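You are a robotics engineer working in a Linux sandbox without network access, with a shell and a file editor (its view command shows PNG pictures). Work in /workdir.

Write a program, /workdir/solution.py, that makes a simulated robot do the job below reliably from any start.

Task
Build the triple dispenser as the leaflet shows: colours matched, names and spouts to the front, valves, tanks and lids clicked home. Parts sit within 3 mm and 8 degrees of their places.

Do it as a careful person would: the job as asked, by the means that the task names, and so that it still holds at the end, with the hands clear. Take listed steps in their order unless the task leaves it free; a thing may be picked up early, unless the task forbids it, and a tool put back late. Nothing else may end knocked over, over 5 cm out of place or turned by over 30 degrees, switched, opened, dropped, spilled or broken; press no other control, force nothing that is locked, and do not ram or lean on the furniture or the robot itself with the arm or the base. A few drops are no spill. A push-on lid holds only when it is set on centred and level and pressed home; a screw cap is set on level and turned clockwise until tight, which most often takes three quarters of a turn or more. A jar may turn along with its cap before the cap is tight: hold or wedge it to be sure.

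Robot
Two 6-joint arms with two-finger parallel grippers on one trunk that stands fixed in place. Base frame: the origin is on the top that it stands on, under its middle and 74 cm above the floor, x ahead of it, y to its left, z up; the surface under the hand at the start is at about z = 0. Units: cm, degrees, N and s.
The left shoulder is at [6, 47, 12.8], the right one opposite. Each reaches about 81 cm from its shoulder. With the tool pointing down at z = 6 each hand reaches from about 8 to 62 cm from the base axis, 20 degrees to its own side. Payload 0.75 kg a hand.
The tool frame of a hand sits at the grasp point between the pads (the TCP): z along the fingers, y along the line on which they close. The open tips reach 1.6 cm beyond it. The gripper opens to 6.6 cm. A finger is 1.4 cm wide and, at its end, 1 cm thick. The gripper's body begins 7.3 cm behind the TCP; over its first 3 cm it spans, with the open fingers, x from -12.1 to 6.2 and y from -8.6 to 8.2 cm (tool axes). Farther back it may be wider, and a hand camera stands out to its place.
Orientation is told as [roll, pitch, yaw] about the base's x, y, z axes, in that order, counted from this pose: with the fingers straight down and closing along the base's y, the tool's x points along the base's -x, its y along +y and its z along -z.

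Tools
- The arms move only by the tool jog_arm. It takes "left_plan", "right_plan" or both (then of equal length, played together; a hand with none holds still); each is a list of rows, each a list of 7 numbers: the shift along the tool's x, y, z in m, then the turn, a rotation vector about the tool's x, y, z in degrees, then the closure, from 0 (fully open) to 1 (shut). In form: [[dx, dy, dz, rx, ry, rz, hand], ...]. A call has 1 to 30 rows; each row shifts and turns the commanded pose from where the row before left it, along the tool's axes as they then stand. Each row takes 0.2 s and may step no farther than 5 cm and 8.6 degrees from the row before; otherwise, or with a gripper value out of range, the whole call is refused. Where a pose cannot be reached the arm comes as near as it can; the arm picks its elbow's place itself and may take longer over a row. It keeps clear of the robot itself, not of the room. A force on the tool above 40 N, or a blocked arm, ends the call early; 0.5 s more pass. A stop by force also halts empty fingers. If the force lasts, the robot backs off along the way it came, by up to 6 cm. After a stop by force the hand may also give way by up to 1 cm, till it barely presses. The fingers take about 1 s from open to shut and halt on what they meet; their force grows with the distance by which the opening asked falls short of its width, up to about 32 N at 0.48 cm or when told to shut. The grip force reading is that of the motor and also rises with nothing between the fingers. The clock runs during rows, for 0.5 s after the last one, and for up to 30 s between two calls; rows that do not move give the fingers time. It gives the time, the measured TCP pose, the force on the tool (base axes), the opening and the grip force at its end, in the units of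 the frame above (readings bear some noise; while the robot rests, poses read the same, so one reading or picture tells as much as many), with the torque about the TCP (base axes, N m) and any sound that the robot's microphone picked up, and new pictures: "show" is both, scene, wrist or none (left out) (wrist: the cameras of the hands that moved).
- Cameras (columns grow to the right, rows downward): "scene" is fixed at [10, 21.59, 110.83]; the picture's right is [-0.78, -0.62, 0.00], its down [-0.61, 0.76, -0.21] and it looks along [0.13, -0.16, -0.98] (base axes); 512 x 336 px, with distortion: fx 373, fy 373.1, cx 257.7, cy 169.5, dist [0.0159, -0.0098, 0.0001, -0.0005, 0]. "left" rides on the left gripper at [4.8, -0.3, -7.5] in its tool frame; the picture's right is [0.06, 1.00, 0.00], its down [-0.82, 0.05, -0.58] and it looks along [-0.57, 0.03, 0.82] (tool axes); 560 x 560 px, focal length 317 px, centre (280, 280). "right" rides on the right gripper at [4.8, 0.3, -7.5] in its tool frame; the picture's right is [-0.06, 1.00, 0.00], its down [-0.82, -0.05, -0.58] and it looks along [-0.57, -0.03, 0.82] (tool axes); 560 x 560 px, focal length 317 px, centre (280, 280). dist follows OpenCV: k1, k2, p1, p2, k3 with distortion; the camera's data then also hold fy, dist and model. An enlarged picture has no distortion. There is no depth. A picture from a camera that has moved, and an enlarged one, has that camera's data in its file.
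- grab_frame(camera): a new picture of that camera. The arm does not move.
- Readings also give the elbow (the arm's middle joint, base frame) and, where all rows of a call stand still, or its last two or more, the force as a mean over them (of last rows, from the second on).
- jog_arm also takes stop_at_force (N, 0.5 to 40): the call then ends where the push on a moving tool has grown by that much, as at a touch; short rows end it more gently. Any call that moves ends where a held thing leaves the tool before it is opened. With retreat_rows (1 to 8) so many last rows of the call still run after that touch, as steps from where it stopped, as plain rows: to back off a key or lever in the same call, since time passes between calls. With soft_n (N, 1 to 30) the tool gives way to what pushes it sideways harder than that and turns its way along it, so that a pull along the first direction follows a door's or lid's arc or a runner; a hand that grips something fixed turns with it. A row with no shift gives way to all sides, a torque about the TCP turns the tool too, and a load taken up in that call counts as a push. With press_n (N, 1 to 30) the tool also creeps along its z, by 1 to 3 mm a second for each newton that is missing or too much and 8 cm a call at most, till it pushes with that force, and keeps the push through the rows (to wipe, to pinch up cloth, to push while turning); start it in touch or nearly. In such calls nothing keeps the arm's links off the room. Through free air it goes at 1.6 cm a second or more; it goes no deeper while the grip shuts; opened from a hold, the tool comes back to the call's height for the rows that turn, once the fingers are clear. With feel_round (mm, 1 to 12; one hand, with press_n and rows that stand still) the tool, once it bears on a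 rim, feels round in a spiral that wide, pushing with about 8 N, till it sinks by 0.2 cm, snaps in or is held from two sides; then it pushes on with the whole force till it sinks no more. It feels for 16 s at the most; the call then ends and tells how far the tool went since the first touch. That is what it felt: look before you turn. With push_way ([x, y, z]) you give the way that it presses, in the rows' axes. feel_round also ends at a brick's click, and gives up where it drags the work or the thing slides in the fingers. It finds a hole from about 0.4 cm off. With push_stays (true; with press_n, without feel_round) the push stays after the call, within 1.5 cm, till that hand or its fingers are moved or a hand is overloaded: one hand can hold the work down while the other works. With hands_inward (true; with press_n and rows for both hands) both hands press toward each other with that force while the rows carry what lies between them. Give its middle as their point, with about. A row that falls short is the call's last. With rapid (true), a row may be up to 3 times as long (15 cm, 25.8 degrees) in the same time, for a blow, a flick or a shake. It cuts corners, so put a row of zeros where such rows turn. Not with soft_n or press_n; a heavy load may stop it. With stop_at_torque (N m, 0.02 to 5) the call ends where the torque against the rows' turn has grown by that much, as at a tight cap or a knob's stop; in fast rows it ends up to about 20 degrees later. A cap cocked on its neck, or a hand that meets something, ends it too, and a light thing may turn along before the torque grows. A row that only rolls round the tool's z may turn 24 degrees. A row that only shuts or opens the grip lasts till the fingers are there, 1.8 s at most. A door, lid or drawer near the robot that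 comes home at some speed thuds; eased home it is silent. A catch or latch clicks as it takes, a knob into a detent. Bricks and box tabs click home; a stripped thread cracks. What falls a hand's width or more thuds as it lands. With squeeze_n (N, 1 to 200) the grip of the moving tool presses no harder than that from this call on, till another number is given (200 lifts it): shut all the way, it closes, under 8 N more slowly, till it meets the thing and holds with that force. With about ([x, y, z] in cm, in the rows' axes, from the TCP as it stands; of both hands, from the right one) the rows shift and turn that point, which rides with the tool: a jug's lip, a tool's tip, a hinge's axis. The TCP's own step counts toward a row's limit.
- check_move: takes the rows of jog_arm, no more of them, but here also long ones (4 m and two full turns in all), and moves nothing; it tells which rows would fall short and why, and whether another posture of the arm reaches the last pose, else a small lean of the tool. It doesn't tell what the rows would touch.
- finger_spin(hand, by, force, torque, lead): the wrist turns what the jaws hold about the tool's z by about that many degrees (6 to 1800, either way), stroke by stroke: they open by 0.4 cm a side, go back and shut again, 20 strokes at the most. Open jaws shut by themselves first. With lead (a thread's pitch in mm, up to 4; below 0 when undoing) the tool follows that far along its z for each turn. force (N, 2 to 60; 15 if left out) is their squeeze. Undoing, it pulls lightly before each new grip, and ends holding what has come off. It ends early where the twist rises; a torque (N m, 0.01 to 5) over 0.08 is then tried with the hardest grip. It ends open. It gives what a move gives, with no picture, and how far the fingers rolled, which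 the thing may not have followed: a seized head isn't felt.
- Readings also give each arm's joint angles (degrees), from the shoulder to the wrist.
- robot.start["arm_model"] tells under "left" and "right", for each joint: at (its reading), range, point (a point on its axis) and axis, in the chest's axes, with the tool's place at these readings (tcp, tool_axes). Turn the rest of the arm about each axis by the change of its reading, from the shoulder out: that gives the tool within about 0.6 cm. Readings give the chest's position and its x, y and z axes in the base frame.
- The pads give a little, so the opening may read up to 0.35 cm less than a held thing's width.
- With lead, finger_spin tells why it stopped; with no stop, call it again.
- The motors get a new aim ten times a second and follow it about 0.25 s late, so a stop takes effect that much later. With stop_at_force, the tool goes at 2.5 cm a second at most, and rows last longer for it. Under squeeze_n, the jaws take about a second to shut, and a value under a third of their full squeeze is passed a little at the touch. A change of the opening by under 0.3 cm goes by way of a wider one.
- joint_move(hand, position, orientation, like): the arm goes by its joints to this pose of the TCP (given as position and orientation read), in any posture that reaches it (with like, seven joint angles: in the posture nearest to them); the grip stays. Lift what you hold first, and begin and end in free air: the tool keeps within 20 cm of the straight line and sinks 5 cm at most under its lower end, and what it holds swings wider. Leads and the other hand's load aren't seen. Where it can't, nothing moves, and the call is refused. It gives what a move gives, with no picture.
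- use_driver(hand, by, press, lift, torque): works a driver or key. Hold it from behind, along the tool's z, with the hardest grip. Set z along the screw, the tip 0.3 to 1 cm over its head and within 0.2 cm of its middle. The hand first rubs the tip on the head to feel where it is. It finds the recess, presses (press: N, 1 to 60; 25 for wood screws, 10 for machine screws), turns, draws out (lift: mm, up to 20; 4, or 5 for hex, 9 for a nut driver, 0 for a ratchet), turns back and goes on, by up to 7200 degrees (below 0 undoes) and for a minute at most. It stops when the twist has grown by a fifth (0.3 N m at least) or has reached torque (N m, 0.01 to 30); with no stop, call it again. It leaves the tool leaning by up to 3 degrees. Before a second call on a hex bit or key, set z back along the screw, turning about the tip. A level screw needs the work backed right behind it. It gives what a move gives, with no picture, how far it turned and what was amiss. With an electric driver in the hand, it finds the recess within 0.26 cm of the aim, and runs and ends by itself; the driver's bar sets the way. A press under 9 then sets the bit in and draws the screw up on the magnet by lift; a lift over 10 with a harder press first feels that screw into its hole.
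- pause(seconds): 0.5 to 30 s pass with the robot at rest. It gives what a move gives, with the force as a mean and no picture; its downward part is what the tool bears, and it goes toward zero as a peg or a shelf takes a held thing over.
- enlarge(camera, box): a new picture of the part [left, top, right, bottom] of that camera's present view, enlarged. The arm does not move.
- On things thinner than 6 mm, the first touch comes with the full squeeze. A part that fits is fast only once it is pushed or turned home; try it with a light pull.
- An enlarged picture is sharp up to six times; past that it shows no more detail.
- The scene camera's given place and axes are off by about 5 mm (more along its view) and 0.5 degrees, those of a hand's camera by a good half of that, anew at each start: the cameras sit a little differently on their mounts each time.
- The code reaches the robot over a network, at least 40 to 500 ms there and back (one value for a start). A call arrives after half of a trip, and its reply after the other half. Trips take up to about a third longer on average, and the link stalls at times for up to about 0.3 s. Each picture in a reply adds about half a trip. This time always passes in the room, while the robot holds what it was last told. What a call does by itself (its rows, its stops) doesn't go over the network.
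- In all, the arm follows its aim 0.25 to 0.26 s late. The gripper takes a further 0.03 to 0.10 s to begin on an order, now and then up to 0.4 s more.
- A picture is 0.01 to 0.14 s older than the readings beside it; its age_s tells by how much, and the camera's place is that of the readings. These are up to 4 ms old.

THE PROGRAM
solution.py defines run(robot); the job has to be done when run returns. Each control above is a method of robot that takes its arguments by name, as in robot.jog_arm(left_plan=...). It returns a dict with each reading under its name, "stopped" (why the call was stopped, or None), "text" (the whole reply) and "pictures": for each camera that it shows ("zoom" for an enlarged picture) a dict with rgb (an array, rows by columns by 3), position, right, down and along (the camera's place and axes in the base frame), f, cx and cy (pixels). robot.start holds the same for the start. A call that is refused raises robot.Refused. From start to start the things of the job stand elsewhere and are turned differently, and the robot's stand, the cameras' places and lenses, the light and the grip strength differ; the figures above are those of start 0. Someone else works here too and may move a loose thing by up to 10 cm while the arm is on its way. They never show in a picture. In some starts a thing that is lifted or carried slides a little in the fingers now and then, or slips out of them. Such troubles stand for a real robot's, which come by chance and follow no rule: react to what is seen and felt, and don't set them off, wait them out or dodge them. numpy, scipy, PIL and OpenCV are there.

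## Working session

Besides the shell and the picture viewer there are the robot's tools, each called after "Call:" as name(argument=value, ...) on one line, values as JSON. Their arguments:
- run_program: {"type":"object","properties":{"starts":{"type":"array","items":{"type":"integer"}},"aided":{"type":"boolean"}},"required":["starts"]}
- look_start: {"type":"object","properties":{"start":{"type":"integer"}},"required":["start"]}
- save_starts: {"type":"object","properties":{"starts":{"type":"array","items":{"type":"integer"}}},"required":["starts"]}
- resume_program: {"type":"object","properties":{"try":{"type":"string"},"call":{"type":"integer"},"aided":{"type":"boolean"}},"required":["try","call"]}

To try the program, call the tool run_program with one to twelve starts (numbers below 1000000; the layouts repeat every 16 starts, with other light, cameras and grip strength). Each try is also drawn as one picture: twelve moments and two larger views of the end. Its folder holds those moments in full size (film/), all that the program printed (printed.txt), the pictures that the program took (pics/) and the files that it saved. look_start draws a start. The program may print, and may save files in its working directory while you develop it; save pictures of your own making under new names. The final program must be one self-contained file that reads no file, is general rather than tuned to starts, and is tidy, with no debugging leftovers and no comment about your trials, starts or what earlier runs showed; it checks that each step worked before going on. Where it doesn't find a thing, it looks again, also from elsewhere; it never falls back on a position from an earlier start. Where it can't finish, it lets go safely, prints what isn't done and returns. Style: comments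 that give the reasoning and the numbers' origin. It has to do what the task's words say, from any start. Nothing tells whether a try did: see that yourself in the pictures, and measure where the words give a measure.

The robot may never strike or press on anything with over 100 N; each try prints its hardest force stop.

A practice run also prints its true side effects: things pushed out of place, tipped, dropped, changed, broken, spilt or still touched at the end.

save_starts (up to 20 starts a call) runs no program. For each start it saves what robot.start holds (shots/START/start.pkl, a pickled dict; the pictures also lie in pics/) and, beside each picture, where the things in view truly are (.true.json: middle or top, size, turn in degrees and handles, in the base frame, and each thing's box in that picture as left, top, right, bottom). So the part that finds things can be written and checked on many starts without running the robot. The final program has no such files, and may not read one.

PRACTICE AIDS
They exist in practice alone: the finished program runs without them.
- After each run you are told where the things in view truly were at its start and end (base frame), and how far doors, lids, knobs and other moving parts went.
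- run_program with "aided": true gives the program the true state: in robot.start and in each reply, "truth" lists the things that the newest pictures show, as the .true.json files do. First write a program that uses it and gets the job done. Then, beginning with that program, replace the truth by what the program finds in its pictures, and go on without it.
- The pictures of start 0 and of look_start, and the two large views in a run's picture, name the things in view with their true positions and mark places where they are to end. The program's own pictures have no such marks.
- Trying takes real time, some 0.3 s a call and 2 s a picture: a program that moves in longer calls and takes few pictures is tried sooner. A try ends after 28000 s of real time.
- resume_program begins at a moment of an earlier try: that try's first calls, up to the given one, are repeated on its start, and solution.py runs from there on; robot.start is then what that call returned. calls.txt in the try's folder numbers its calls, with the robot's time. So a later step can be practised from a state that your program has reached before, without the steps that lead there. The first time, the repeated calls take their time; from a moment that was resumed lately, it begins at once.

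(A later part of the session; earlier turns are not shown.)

```bash
cd /workdir && ls && wc -l src/*.py dev/*.py && cat build.py
```

```text
an1.pkl
an1.py
an1.txt
an2.py
an3.py
an4.py
an5.py
an6.py
ba.pkl
ba.py
ba2.pkl
ba2.py
base0.pkl
bases.pkl
build.py
cal.pkl
cal_base.py
cal_fing.py
cal_fing2.py
capv.py
chk.py
dbg.py
detail.txt
dev
e.py
ed.py
fv.py
hv.py
hv2.py
montage.py
pics
plan_test.py
rect.py
resume.txt
runs
shots
sim.py
solution.py
src
src_v1
src_v2
src_v3
src_v4
st1.py
st2.py
start0
t.py
t1.py
t2.py
t3.py
t4.py
tv.py
tv2.py
v
    81 src/10_geom.py
   148 src/20_models.py
   248 src/30_vision.py
   375 src/40_arm.py
   287 src/50_eye.py
   188 src/55_fallen.py
   319 src/60_plan.py
   227 src/70_scene.py
   286 src/80_job.py
   305 src/90_build.py
     9 src/99_run.py
    18 dev/basecap.py
    26 dev/dlib.py
    26 dev/e1.py
    41 dev/e10.py
    20 dev/e11.py
    17 dev/e12.py
    21 dev/e13.py
    31 dev/e2.py
    15 dev/e20.py
    18 dev/e3.py
    44 dev/e30.py
    29 dev/e4.py
    22 dev/e41.py
    37 dev/e44.py
    39 dev/e45.py
    17 dev/e5.py
    51 dev/e6.py
    28 dev/e7.py
    40 dev/e8.py
    18 dev/e9.py
   131 dev/full.py
    19 dev/kin.py
    86 dev/vcore.py
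   170 dev/x.py
     8 dev/xl.py
    46 dev/xlib.py
  3491 total
import glob,sys
# usage: build.py [dev script] : src/*.py (without 9x files when a dev script is given) -> solution.py
files=sorted(glob.glob('/workdir/src/*.py'))
if len(sys.argv)>1: files=[f for f in files if not f.split('/')[-1].startswith('99')]+sys.argv[1:]
open('/workdir/solution.py','w').write(''.join(open(f).read() for f in files))
compile(open('/workdir/solution.py').read(),'solution.py','exec')
```

```bash
cd /workdir && cat src/90_build.py src/99_run.py
```

```text
# ---------------------------------------------------------------------------
# The job.
# ---------------------------------------------------------------------------

class Job(Hands):
    def __init__(self, robot):
        super().__init__(robot)
        self.last_kind = STEPS[0]   # of the part last handled
        self.last_place = None      # where it came from, or fell
        self.doubts = {}            # parts whose catches may not hold, ranked from the likeliest
        self.unheard = 0            # catches that proved fast without a sound
        self.refits = collections.Counter()     # of each (kind, column)
        self.askew = []             # fitted parts that still do not look right after that

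    def look_round(self):
        self.find_leaflet(self.find_dispenser())
        for side in SHOULDERS:
            self.calibrate_arm(side)
            for eye in self.survey(side):
                self.notice(eye)

    def open_columns(self, kind):
        return [column for column in self.columns
                if not any(part.kind == kind and part.column == column for part in self.fitted)]

    def candidates(self, kind, column):
        """The loose parts that may go to this place."""
        parts = [part for part in self.loose if part.kind == kind and part.colour == PLAIN.get(kind, column) and not part.suspect]
        return parts[:len(self.open_columns(kind)) if kind in PLAIN else 1]

    def search(self, kind):
        """Looks for missing parts: round where one was last, and then over the whole table. Where
        none is seen to stand, or something has fallen, each patch of its colour is examined."""
        def missing():
            columns = self.open_columns(kind)
            sure = {part for column in columns for part in self.candidates(kind, column) if part.evidence > 15}
            colours = [PLAIN.get(kind, column) for column in columns]
            return {colour for colour in colours if colours.count(colour) > sum(part.colour == colour for part in sure)}

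        def views():
            for yaws in ((-30, 0, 30), (150, 180, 210), (60, 90, 120), (240, 270, 300)) * (self.last_place is not None):
                yield self.look_at(self.last_place, 30, SHOULDERS, yaws)
            for side in sorted(SHOULDERS, key=lambda side: side in self.parked):
                yield from self.survey(side)

        def follow_up(strays):
            for part, point in [(part, part.middle()) for part in self.loose if part.suspect and part.kind == kind] + strays:
                if part.colour in missing() and all(norm(point - other) > 3 for other in examined):
                    examined.append(point)
                    self.examine(part, point)

        examined, eyes = [], views()
        follow_up([])
        while missing() and (eye := next(eyes, False)) is not False:
            if eye:
                self.notice(eye)
                known = self.fixed() + [part for part in self.loose if not part.suspect]
                sought = [Thing(kind, colour, np.eye(4)) for colour in missing()]
                follow_up([(Thing(kind, part.colour, np.eye(4)), point) for part in sought for point in eye.strays(part, known)[:2]])

    def find_front(self, part):
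        """A plate's name shows only from the side, a valve's spout also from above."""
        tried = []

        def dislike(camera):
            way = camera[:3, 3] - part.middle()
            way /= norm(way)
            shallow = 20 * max(0, 0.55 - abs(way @ part.pose[:3, 0])) if part.kind == "plate" else 0
            return shallow + 5 * any(angle_between(way, other) < 20 for other in tried)

        while not part.front_known:
            eye = len(tried) < 4 and self.look_at(part.middle(), 21, SHOULDERS, tilts=(0, -20, 20, -35, 35), dislike=dislike)
            if not eye:
                raise Trouble(f"the front of the {part} is not to be seen")
            tried.append(eye.arm.camera()[:3, 3] - part.middle())
            self.notice(eye)
            if not part.front_known:
                self.measure(eye, part, 0.7)
                eye.read_front(part, self.things(but=part))

    def choose(self, kind):
        """The part and column to do next, with the direct move and a rough cost of going by the table instead."""
        columns, options = self.open_columns(kind), {}
        for column in columns:
            goal = self.calibration.base() @ self.seat(kind, column)
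            for part in self.candidates(kind, column):
                self.find_front(part)
                room = self.room(but=part)
                move = best_move(room, part, part.pose, goal)
                relay = np.inf
                if move.cost > RELAY and (part.relays < 2 or not move.side):
                    relay = RELAY + sum(best_move(room, part, pose, pose).cost for pose in (part.pose, goal)) / 2
                options[part, column] = min(move.cost, relay + 1, 99), move, relay
        if not options:
            raise Trouble(f"no {kind} is to be seen")
        parts = list(dict.fromkeys(part for part, _ in options))
        pairs = min(([pair for pair in zip(parts, order) if pair in options] for order in itertools.permutations(columns)),
                    key=lambda pairs: sum(options[pair][0] - 1000 for pair in pairs))
        # Keeping to one hand saves parking it.
        pair = min(pairs, key=lambda pair: options[pair][0] + 3 * (options[pair][1].side in self.parked))
        return *pair, *options[pair][1:]

    def carry(self, part, move, column=None):
        """Makes a move: into a column, or else to a place on the table."""
        self.last_kind, self.last_place = part.kind, part.middle()
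        place = inv(self.calibration.base()) @ move.goal
        try:
            self.pick(part, move)
            if column:
                self.insert(move.side, column, self.seat(part.kind, column) @ turn(z=heading(place)))
            else:
                part.relays += 1
                self.set_down(move.side, move.goal)
        except Trouble:
            part.failures[move.side, move.tilt] += part in self.loose or part is self.held
            dropped = self.recover(move.side)
            if not (dropped and column and norm((self.last_place - move.goal[:3, 3])[:2]) < 1.5):
                raise
            # It fell right over its place, and may well have dropped in; that is looked at next.
            part.pose, part.column = self.seat(part.kind, column), column
            self.fitted.append(part)

    def recover(self, side):
        """Frees a hand after a trouble: a part that it still holds is stood on the table. Gives whether one was dropped."""
        arm, part = self.arms[side], self.held
        if part:
            arm.rest()
            if arm.opening > 0.3:
                self.put_aside(side)
                return False
            self.last_place, self.held, self.upset = apply(arm.pose(), part.middle()) * (1, 1, 0), None, True
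        arm.grip(6.6 if not part else gape(part, inv(part.pose)))
        if arm.pose()[2, 3] < CRUISE:
            arm.rise(HOVER + 2)
        return bool(part)

    def put_aside(self, side):
        """Stands the held part on a free spot near where it came from. If that
        fails three times, it is lowered until it bears on whatever is below."""
        arm, part, room = self.arms[side], self.held, self.room()
        spots = (shift(*self.last_place[:2]) @ turn(z=bearing) @ shift(x=distance) @ turn(z=yaw)
                 for distance in range(0, 25, 4) for bearing in range(0, 360, 45 if distance else 360) for yaw in range(0, 360, 45))
        tried = []
        for spot in spots:
            tool = spot @ inv(part.pose)
            if (len(tried) < 3 and all(norm(spot[:2, 3] - other) > 3 for other in tried)
                    and room.distance(apply(spot, part.corners)) > 0.8
                    and station_cost(room, side, tool, gape(part, inv(part.pose)), 4) + self.guard(side, tool) < 4):
                tried.append(spot[:2, 3])
                try:
                    return self.set_down(side, spot)
                except Trouble as trouble:
                    print(f"Trying another spot: {trouble}.")
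        foot = part.pose[:3, 3]
        arm.lower(shift(z=-apply(arm.pose(), foot)[2]) @ arm.pose(), foot, -0.5, 1.2)
        self.let_go(side, arm.pose() @ part.pose, self.sightings)

    def advance(self, kind):
        """Makes one move towards having all three parts of a kind in place."""
        for wanted in dict.fromkeys((self.last_kind, kind)):
            self.search(wanted)
        for part in self.loose:
            if part.fallen and not part.suspect:
                return self.stand_up(part)
        part, column, move, relay_cost = self.choose(kind)
        if relay_cost < move.cost:
            room = self.room(but=part)
            relay = best_relay(room, room, part, self.calibration.base() @ self.seat(kind, column))
            if relay.cost < move.cost:
                return self.carry(part, relay)
        if not move.side:
            return self.make_room(part)
        snapped = self.ear.listen()
        self.carry(part, move, column)
        if not (SEATS[kind].clicks and snapped()):
            self.settle(part)
        if SEATS[kind].clicks and not snapped():
            self.doubts[part] = 0
        self.secure()

    def stand_up(self, part):
        """Makes one move towards having a fallen part stand on the table again."""
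        move = best_tumble(self.room(but=part), part) if part.relays < 8 else NO_MOVE
        if not move.side:
            return self.make_room(part)
        self.carry(part, move)

    def goal_for(self, part):
        """Roughly where a part is to go; one that fits any column stands for the middle one."""
        column = min(self.columns, key=lambda column: abs(self.columns[column])) if part.kind in PLAIN else part.colour
        return self.calibration.base() @ self.seat(part.kind, column)

    def make_room(self, part):
        """Stands a neighbour elsewhere that keeps the hand from a part."""
        def distance(other):
            return norm((other.middle() - part.middle())[:2]) - other.corners[:, 2].max() / 2

        keep_free = Thing("space", None, part.pose, [Solid(lathe((6, 0), (6, 0.6), n=12))])
        for other in sorted((other for other in self.loose if other is not part and other.relays < 3 and other.standing()), key=distance):
            if distance(other) < 10:
                move = best_relay(self.room(but=other), self.room(but=other, more=[keep_free]), other, self.goal_for(other))
                if move.side:
                    return self.carry(other, move)
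        # Perhaps it was seen amiss; it will be looked for afresh.
        self.last_place = part.middle()
        self.forget(part)
        raise Trouble(f"no hand can bring the {part} to its place")

    def settle(self, part):
        """Checks a part that has not clicked, if need be from a second place, and taps it if it has not dropped home."""
        eye = self.eyes[min(SHOULDERS, key=lambda side: side in self.parked)]
        place = apply(self.calibration.base(), part.pose[:3, 3])
        off = self.seated(eye, part)
        if off is None or off > 1:
            first = eye.arm.camera()[:3, 3]
            eye = self.look_at(place, 20, [eye.arm.side], dislike=lambda camera: 3 * (norm(camera[:3, 3] - first) < 10)) or eye
            off = self.seated(eye, part)
        if off is not None and off > 1:
            off = self.seated(self.press_top(part, (4,)), part)
        if off is None:
            self.fitted.remove(part)
            self.doubts.pop(part, None)
            self.last_place = place
            raise Trouble(f"the {part} has not stayed in its place")
        if off > 1:
            self.askew.append(part)

    def clicks_owed(self):
        """How many of the catches that ought to hold by now are not known to."""
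        sounds = self.ear.sounds
        return sum(SEATS[part.kind].clicks for part in self.fitted) + sounds.count("pop") - sounds.count("snap") - self.unheard

    def secure(self):
        """Presses parts home until no click is owed. A pop does not tell which catch let go. A valve's does so
        most easily, as it has the whole column for a lever; a second pop is most likely the tank's above it."""
        for _ in range(12):
            popped, self.ear.popped = self.ear.popped, []
            for part in self.fitted if popped else ():
                ranks = {"valve": 1, "tank": 3, "lid": 4} if part.column in popped else {"valve": 2 if len(popped) == 1 else 5}
                if part.kind in ranks:
                    self.doubts[part] = min(ranks[part.kind], self.doubts.get(part, np.inf))
            if self.clicks_owed() <= 0 or not self.doubts:
                # What stays silent under a full push was fast already; the microphone may miss a click.
                self.doubts, self.unheard = {}, self.unheard + self.clicks_owed()
                return
            part = min(self.doubts, key=self.doubts.get)
            try:
                self.press_home(part)
                part.failures.clear()
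                del self.doubts[part]
            except Trouble as trouble:
                print(f"Going on: {trouble}.")
                self.doubts[part] += 1.5
                for side in set(SHOULDERS) - self.parked:
                    self.recover(side)

    def clear_the_way(self):
        """Strainers and lids close to the base are harder to reach once the tanks stand; those are moved first."""
        towers = self.dispenser([Thing(kind, column, self.seat(kind, column))
                                 for kind in ("tank", "lid") for column in self.columns], base=False)
        for part in [part for part in self.loose if part.kind in ("strainer", "lid") and part.standing()]:
            room, later = self.room(but=part), self.room(but=part, more=towers)
            if best_move(later, part, part.pose, part.pose).cost > best_move(room, part, part.pose, part.pose).cost + RELAY:
                # The goal is taken high, clear of the towers, which only stand for what is to come.
                move = best_relay(room, later, part, shift(z=4) @ self.goal_for(part))
                if move.side:
                    self.carry(part, move)

    def persist(self, action, done, tries):
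        """Repeats an action until it is done, or has met with so many troubles."""
        while not done():
            try:
                action()
            except Trouble as trouble:
                tries -= 1
                if not tries or self.held:
                    raise
                print(f"Trying again: {trouble}.")

    def build(self):
        self.look_round()
        for kind in STEPS:
            if kind == "tank":
                try:
                    self.clear_the_way()
                except Trouble as trouble:
                    print(f"Going on: {trouble}.")
            self.persist(lambda: self.advance(kind), lambda: not self.open_columns(kind), 8)
        self.secure()

    def finish(self):
        """Lets go, takes both hands away and tells what is not done."""
        for side in set(SHOULDERS) - self.parked:
            try:
                self.recover(side)
                self.park(side)
            except Trouble as trouble:
                print(f"The {side} hand stays where it is: {trouble}.")
        undone = [f"{column} {kind}" for kind in STEPS for column in self.open_columns(kind)]
        undone += [f"{part.column} {part.kind} (askew)" for part in self.askew]
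        if self.clicks_owed() > 0:
            undone.append(f"{self.clicks_owed()} of the catches")
        print("Not done: " + ", ".join(undone) + "." if undone or not self.columns else "The dispenser is built.")


def run(robot):
    job = Job(robot)
    try:
        job.build()
    except (Trouble, robot.Refused) as trouble:
        print(f"Giving up: {trouble}.")
    job.finish()
```

```bash
cd /workdir && cat src/80_job.py
```

```text
# ---------------------------------------------------------------------------
# The hands' work: taking a part, setting it down, and fitting it.
# ---------------------------------------------------------------------------

# Where each kind of part ends: its x and z in the dispenser's axes; the heights over
# that at which it meets the rim or the stub that guides it, below which it counts
# as in (heights read up to 0.4 too high) and at which it is let go; whether it
# clicks home, and whether it needs an enlarged picture. The parts high on a column
# are let go early: 2 N sideways up there would lever the valve out of its catch.
Seat = collections.namedtuple("Seat", "x z entry inside release clicks fine")
SEATS = {"plate": Seat(SLOT_X, FLOOR, SLOT_RIM, 0.5, 0.08, False, True),
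         "valve": Seat(0, DECK, SOCKET_RIM, 0.35, 0.15, True, True),
         "seal": Seat(0, DECK + 3.6, 1.6, 0.8, 0.12, False, True),
         "tank": Seat(0, DECK + 3.6, 0.75, 0.5, 0.25, True, False),
         "strainer": Seat(0, DECK + 9.8, 1.8, 1.65, 1.4, False, False),
         "lid": Seat(0, DECK + 10.8, 2.0, 1.6, 1.2, True, False)}
# How far apart the finger tips are to press on a part: on its rim, or shut on its middle.
TIPS_APART = {"seal": 1.7, "tank": 3.8, "strainer": 3.8, "lid": 0.0}
SOFT_GRIP = 6      # N; with that, fingers that close off the middle cannot lever a column far
APPROACH = 3.3     # the careful descent begins this far above the entry
# Play and chamfer catch a part that is up to 0.17 cm off. After two misses, the aim goes round the place by this much.
DETOURS = ((0, 0), (0, 0), (0.14, 0), (-0.14, 0), (0, 0.14), (0, -0.14))


class Hands(Bench):
    def seat(self, kind, column):
        return shift(SEATS[kind].x, self.columns[column], SEATS[kind].z)

    def measure(self, eye, part, doubt):
        """Fits a loose part again in the eye's picture. If it rests on the table, this also tells the hand's height."""
        if part.resting:
            part.pose[2, 3] -= part.lowest(part.pose)
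        carry = adjoint(inv(part.pose) @ shift(*part.middle()))
        height, lean = (0.05, 0.3 + part.fallen) if part.resting else (0.3, 8 * doubt)
        expect, own = eye.expectation(part.pose, False), carry @ spread(doubt, doubt, height, lean, lean, 8 * doubt) @ carry.T
        solids = whole_solids(part.kind, part.colour) if part.fallen else part.solids
        fit = eye.fit(solids, expect, own, eye.scene(self.things(but=part)) + eye.fingers())
        if fit.support < (0.45 if part.fallen else 0.55) or fit.hits < 15:
            self.forget(part)
            raise Trouble(f"the {part} is not where it was")
        self.calibration.update(expect, fit, own + MODEL_ERROR * 4)
        part.shift_to(eye.arm.camera() @ fit.pose)

    def pick(self, part, move):
        side, hold, opening = move.side, HOLDS[part.kind], gape(part, move.grasp)
        arm, eye = self.arms[side], self.eyes[side]
        arm.closure = 1 - opening / 6.6
        high = lifted(part.pose @ move.grasp, max(CRUISE + 0.5 - hold.height, HOVER + 2), side)
        self.travel(side, shift(z=HOVER) @ part.pose @ move.grasp if high is None else forward(high, side))
        # Someone may have moved the part, or put another beside it.
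        eye.look()
        self.notice(eye)
        self.measure(eye, part, 0.7)
        goal = part.pose @ move.grasp
        if station_cost(self.room(but=part), side, goal, opening) + self.guard(side, goal) == np.inf:
            raise Trouble(f"there is no room for the hand at the {part}")
        arm.line(shift(z=HOVER) @ part.pose @ move.grasp)
        eye.look()
        self.measure(eye, part, 0.25)
        goal, point = part.pose @ move.grasp, pinch(part.kind)[:3, 3]
        arm.approach(goal, point, 0.6)
        arm.lower(goal, point, 0.05, 0.6, 0.6)
        if arm.height(goal, point) > 0.45:
            raise Trouble(f"the fingers met something over the {part}")
        arm.grip(0)
        if abs(arm.opening - width(part, move.grasp)) > 0.5 + 0.3 * part.fallen:
            part.suspect = part.fallen
            raise Trouble(f"the fingers did not close on the {part}")
        self.forget(part)
        # The pads centre and align the part; along them it stays as it stood.
        miss = untwist(inv(arm.pose() @ pinch(part.kind)) @ goal @ pinch(part.kind)) * (1, 0, 1, 0, 1, 0)
        part.pose = pinch(part.kind) @ twist(miss) @ inv(move.grasp @ pinch(part.kind))
        self.held, part.cov = part, np.zeros((6, 6))
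        arm.rise(HOVER)
        eye.look()
        if not self.measure_held(eye, doubt=4):
            raise Trouble(f"the {part} has slipped")

    def measure_held(self, eye, view=None, doubt=1):
        """Fits the part in the hand, starting from where it last was. If it is not there, it has
        slid along the pads or pivoted on them, and is sought. Gives whether it is still held well."""
        part, view, mount = self.held, view or eye.view, eye.arm.mount()
        if part.fallen:
            # It is only set down again, by touch.
            return eye.arm.opening > 0.3
        others = eye.scene(self.things()) + eye.fingers()
        carry = adjoint(inv(part.pose) @ pinch(part.kind))

        def attempt(slip, doubt):
            cov = part.cov + carry @ spread(*np.multiply((0.04, 0.012, 0.035, 0.13, 0.4, 0.17), doubt)) @ carry.T
            pose = pinch(part.kind) @ twist(slip) @ inv(pinch(part.kind)) @ part.pose
            return Fit(view, part.solids, inv(mount) @ pose, cov, others, reaches=(12, 8, 5, 3, 3))

        fit = attempt(np.zeros(6), doubt)
        if fit.support < 0.6:
            slips = itertools.product((-0.6, 0, 0.6), (0,), (0, 0.6), (0,), (-14, -7, 0, 7, 14), (0,))
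            sought = max((attempt(np.array(slip), 6) for slip in slips), key=lambda fit: fit.hits * fit.support)
            fit = sought if sought.support > 0.7 and sought.hits > fit.hits else fit
        if abs(eye.arm.opening - width(part, inv(part.pose))) > 0.5 or (fit.support < 0.4 and fit.seen > 25):
            # It may hang by its very top, and is reckoned to until it has been set down.
            tool = eye.arm.pose()
            hang = apply(tool, (0, 0, TIP))[2] + 0.3 - apply(tool @ part.pose, part.corners)[:, 2].max()
            part.pose, part.suspect = inv(tool) @ shift(z=min(hang, 0)) @ tool @ part.pose, True
            return False
        part.pose, part.cov = mount @ fit.pose, fit.cov
        return True

    def sight(self, eye, enlarged=False):
        """Measures the dispenser and the held part in one picture, so that the camera's own errors cancel."""
        view = eye.zoom(apply(eye.arm.pose(), self.held.pose[:3, 3]), 4.2) if enlarged else eye.look()
        self.calibrate(eye, 40, view)
        if not self.measure_held(eye, view):
            raise Trouble(f"the {self.held} has slipped")

    def let_go(self, side, pose, among):
        """Opens the hand and lifts it. The part is then at this pose, and one of that list."""
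        arm, part = self.arms[side], self.held
        opening = gape(part, inv(part.pose))
        self.held, part.pose = None, pose
        among.append(part)
        self.believe()
        arm.grip(opening)
        arm.rise(HOVER)

    def set_down(self, side, place):
        """Stands the held part on the table. It goes on down till the part bears, however that may have slid."""
        arm, part = self.arms[side], self.held
        self.travel(side, shift(z=APPROACH) @ place @ inv(part.pose))
        self.eyes[side].look()
        self.measure_held(self.eyes[side])
        goal, foot = place @ inv(part.pose), part.middle() if part.fallen else part.pose[:3, 3]
        if arm.height(goal, foot) < APPROACH - 1.2:
            arm.line(shift(z=APPROACH) @ goal)
        arm.approach(goal, foot, 0.9)
        arm.lower(goal, foot, -0.5 - apply(goal, (0, 0, TIP))[2], 0.35, 0.3)
        if arm.height(goal, foot) > 0.7:
            raise Trouble(f"something stands where the {part} was to be set down")
        pose, part.suspect = arm.pose() @ part.pose, part.suspect or part.fallen
        self.let_go(side, pose if part.fallen else shift(*pose[:2, 3]) @ turn(z=heading(pose)), self.sightings)

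    def insert(self, side, column, place):
        """Brings the held part to its place, given in the dispenser's axes."""
        arm, eye, part = self.arms[side], self.eyes[side], self.held
        seat, snapped = SEATS[part.kind], self.ear.listen()

        def aim(detour=(0, 0)):
            """The tool's pose that seats the part, and the part's foot on the tool."""
            tool = self.calibration.base() @ place @ inv(part.pose)
            return shift(*apply(turn(z=heading(tool)), (*detour, 0))) @ tool, part.pose[:3, 3]

        def height():
            return arm.height(*aim())

        def start_over():
            arm.line(shift(z=seat.entry + APPROACH + 1.3 - height()) @ arm.pose())
            arm.line(shift(z=seat.entry + APPROACH) @ aim()[0])

        def descend(detour):
            """Gives whether the part has gone in. One that misses stands at its entry."""
            arm.approach(*aim(detour), seat.entry + 1)
            self.sight(eye, seat.fine)
            error = arm.error(*aim(detour))
            if norm(error[:2]) > 0.4 or norm(error[3:]) > 3 or height() < seat.entry + 0.3:
                return False
            # Once the part is guided, steering would only lean on the column.
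            free = arm.lower(*aim(detour), seat.entry - 0.1, 0.37, 0.6) and arm.lower(*aim(), seat.release, 0.4)
            stuck = height()
            # On a chamfer it takes about 10 N to slide the part, and the wrist with it, into line.
            if not free and stuck > seat.release + 0.2 and arm.press(aim()[1], lambda: height() < stuck - 0.15, 12):
                arm.lower(*aim(), seat.release, 0.4)
            return height() < seat.inside or snapped()

        self.travel(side, shift(z=seat.entry + APPROACH) @ aim()[0])
        self.ear.column = column
        for detour in DETOURS:
            self.sight(eye)
            if posture_cost(inverse(aim()[0], side)) == np.inf:
                raise Trouble(f"the {part} has turned too far in the fingers")
            error = arm.error(*aim())
            if norm(error[:2]) > 0.45 or norm(error[3:]) > 2:
                start_over()
                self.sight(eye)
            if descend(detour):
                if part.kind == "valve":
                    arm.press(aim()[1], snapped, 14)
                part.column = column
                return self.let_go(side, self.seat(part.kind, column), self.fitted)
            start_over()
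        raise Trouble(f"the {part} does not go in")

    def reach_over(self, part, options, opening, height):
        """Brings a hand this high over a fitted part and looks. `options` lists, for each
        tilt, poses of the tool in the part's axes; gives the arm, the tilt and the pose chosen."""
        pose, room, best = self.calibration.base() @ part.pose, self.room(), (np.inf, None, None, None)
        for tilt, side in itertools.product(options, SHOULDERS):
            extra = abs(tilt) / 12 + 3 * (side in self.parked) + 1.5 * part.failures[side, tilt]
            cost, option = best_station(room, side, shift(z=0.6) @ pose, options[tilt], opening, best[0] - extra)
            if cost + extra < best[0]:
                best = cost + extra, side, tilt, option
        _, side, tilt, option = best
        if not side:
            raise Trouble(f"no hand reaches the {part}")
        part.failures[side, tilt] += 1      # until it has been pressed
        self.arms[side].closure = 1 - opening / 6.6
        self.travel(side, shift(z=height) @ pose @ option)
        self.ear.column = part.column
        self.eyes[side].look()
        self.calibrate(self.eyes[side], 40)
        return self.arms[side], tilt, option

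    def press_top(self, part, forces):
        """Presses on a part with the finger tips. Unlike a grip, they do
        not hold it off the middle as its catch draws it home."""
        top, snapped = part.corners[:, 2].max(), self.ear.listen()

        def edge(tilt):
            return np.array([-0.7 * np.sign(tilt), 0, TIP])

        options = {tilt: [shift(z=top) @ turn(z=yaw) @ turn(y=tilt) @ DOWN @ shift(*-edge(tilt)) for yaw in range(0, 360, 20)]
                   for tilt in TILTS}
        arm, tilt, option = self.reach_over(part, options, TIPS_APART[part.kind], APPROACH + 0.3)
        goal = self.calibration.base() @ part.pose @ option
        arm.approach(goal, edge(tilt), 1.6)
        arm.tap(goal, edge(tilt), snapped, forces)
        arm.rise(HOVER - 1)
        return self.eyes[arm.side]

    def seated(self, eye, part):
        """Looks whether a part that does not click lies in its place. Gives how far it is
        off, in shares of 3 mm and 5 degrees, or None if it is not there at all."""
        eye.look()
        self.calibrate(eye, 40)
        others = eye.scene(self.loose + self.dispenser([other for other in self.fitted if other is not part])) + eye.fingers()
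        pose = inv(eye.arm.camera()) @ self.calibration.base() @ part.pose
        fit = Fit(eye.view, part.solids, pose, spread(0.1, 0.1, 0.4, 4, 4, 2), others, reaches=(14, 8, 5, 3, 3))
        if fit.seen > 25 and fit.support < 0.3:
            return None
        if part.kind == "plate" and eye.view.coverage(part.solids[0], pose, others) < 0.6:
            # The rim alone has much the same outline, but an empty slot is dark.
            return None
        # What the picture leaves in doubt is not held against the part.
        off = np.abs(fit.change)
        return ((off - np.sqrt(np.diag(fit.cov))) / (0.3, 0.3, 0.3, 5, 5, 5)).max()

    def press_below(self, part):
        """Takes hold of a valve or a tank in the column and pushes it down. The hand leans in from
        the front, clear of the lid. It holds a valve 1.3 cm before its middle, clear of the tank,
        and a tank at its very foot, where it has the least leverage on the valve."""
        point, place = pinch(part.kind)[:3, 3], (-1.3, 0, 2.2) if part.kind == "valve" else (0, 0, 1.0)
        options = {tilt: [shift(*place) @ turn(y=tilt) @ DOWN @ shift(*-point)] for tilt in range(-32, -72, -8)}
        top = self.topmost(part.column)
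        clear = max(apply(top.pose, top.corners)[:, 2].max() - part.pose[2, 3] + 2.7 - place[2], APPROACH)
        arm, _, option = self.reach_over(part, options, 6.6, clear)
        snapped = self.ear.listen()

        def goal():
            return self.calibration.base() @ part.pose @ option

        arm.line(shift(z=APPROACH) @ goal())
        self.eyes[arm.side].look()
        self.calibrate(self.eyes[arm.side], 40)
        arm.approach(goal(), point, 0.9)
        arm.lower(goal(), point, 0.1, 0.4, 0.6)
        arm.grip(0, SOFT_GRIP)
        held = abs(arm.opening - width(part, option)) < 0.5
        if held:
            arm.press(point, snapped, 6)
        arm.grip(6.6)
        arm.rise(clear)
        if not held:
            raise Trouble(f"the fingers did not close on the {part}")

    def topmost(self, column):
        """The part last put on a column."""
        return [part for part in self.fitted if part.column == column][-1]

    def press_home(self, part):
        """A catch takes when its part is pushed directly or through one that lies loose on it, but not
        through one that is fast. It needs 3 to 4 N, and the less it gets, the less the column is levered."""
        top = self.topmost(part.column)
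        if part.kind == "valve" or (top is not part and SEATS[top.kind].clicks):
            self.press_below(part)
        else:
            self.press_top(top, (2.5, 4, 5.5, 7.5, 10, 13))
```

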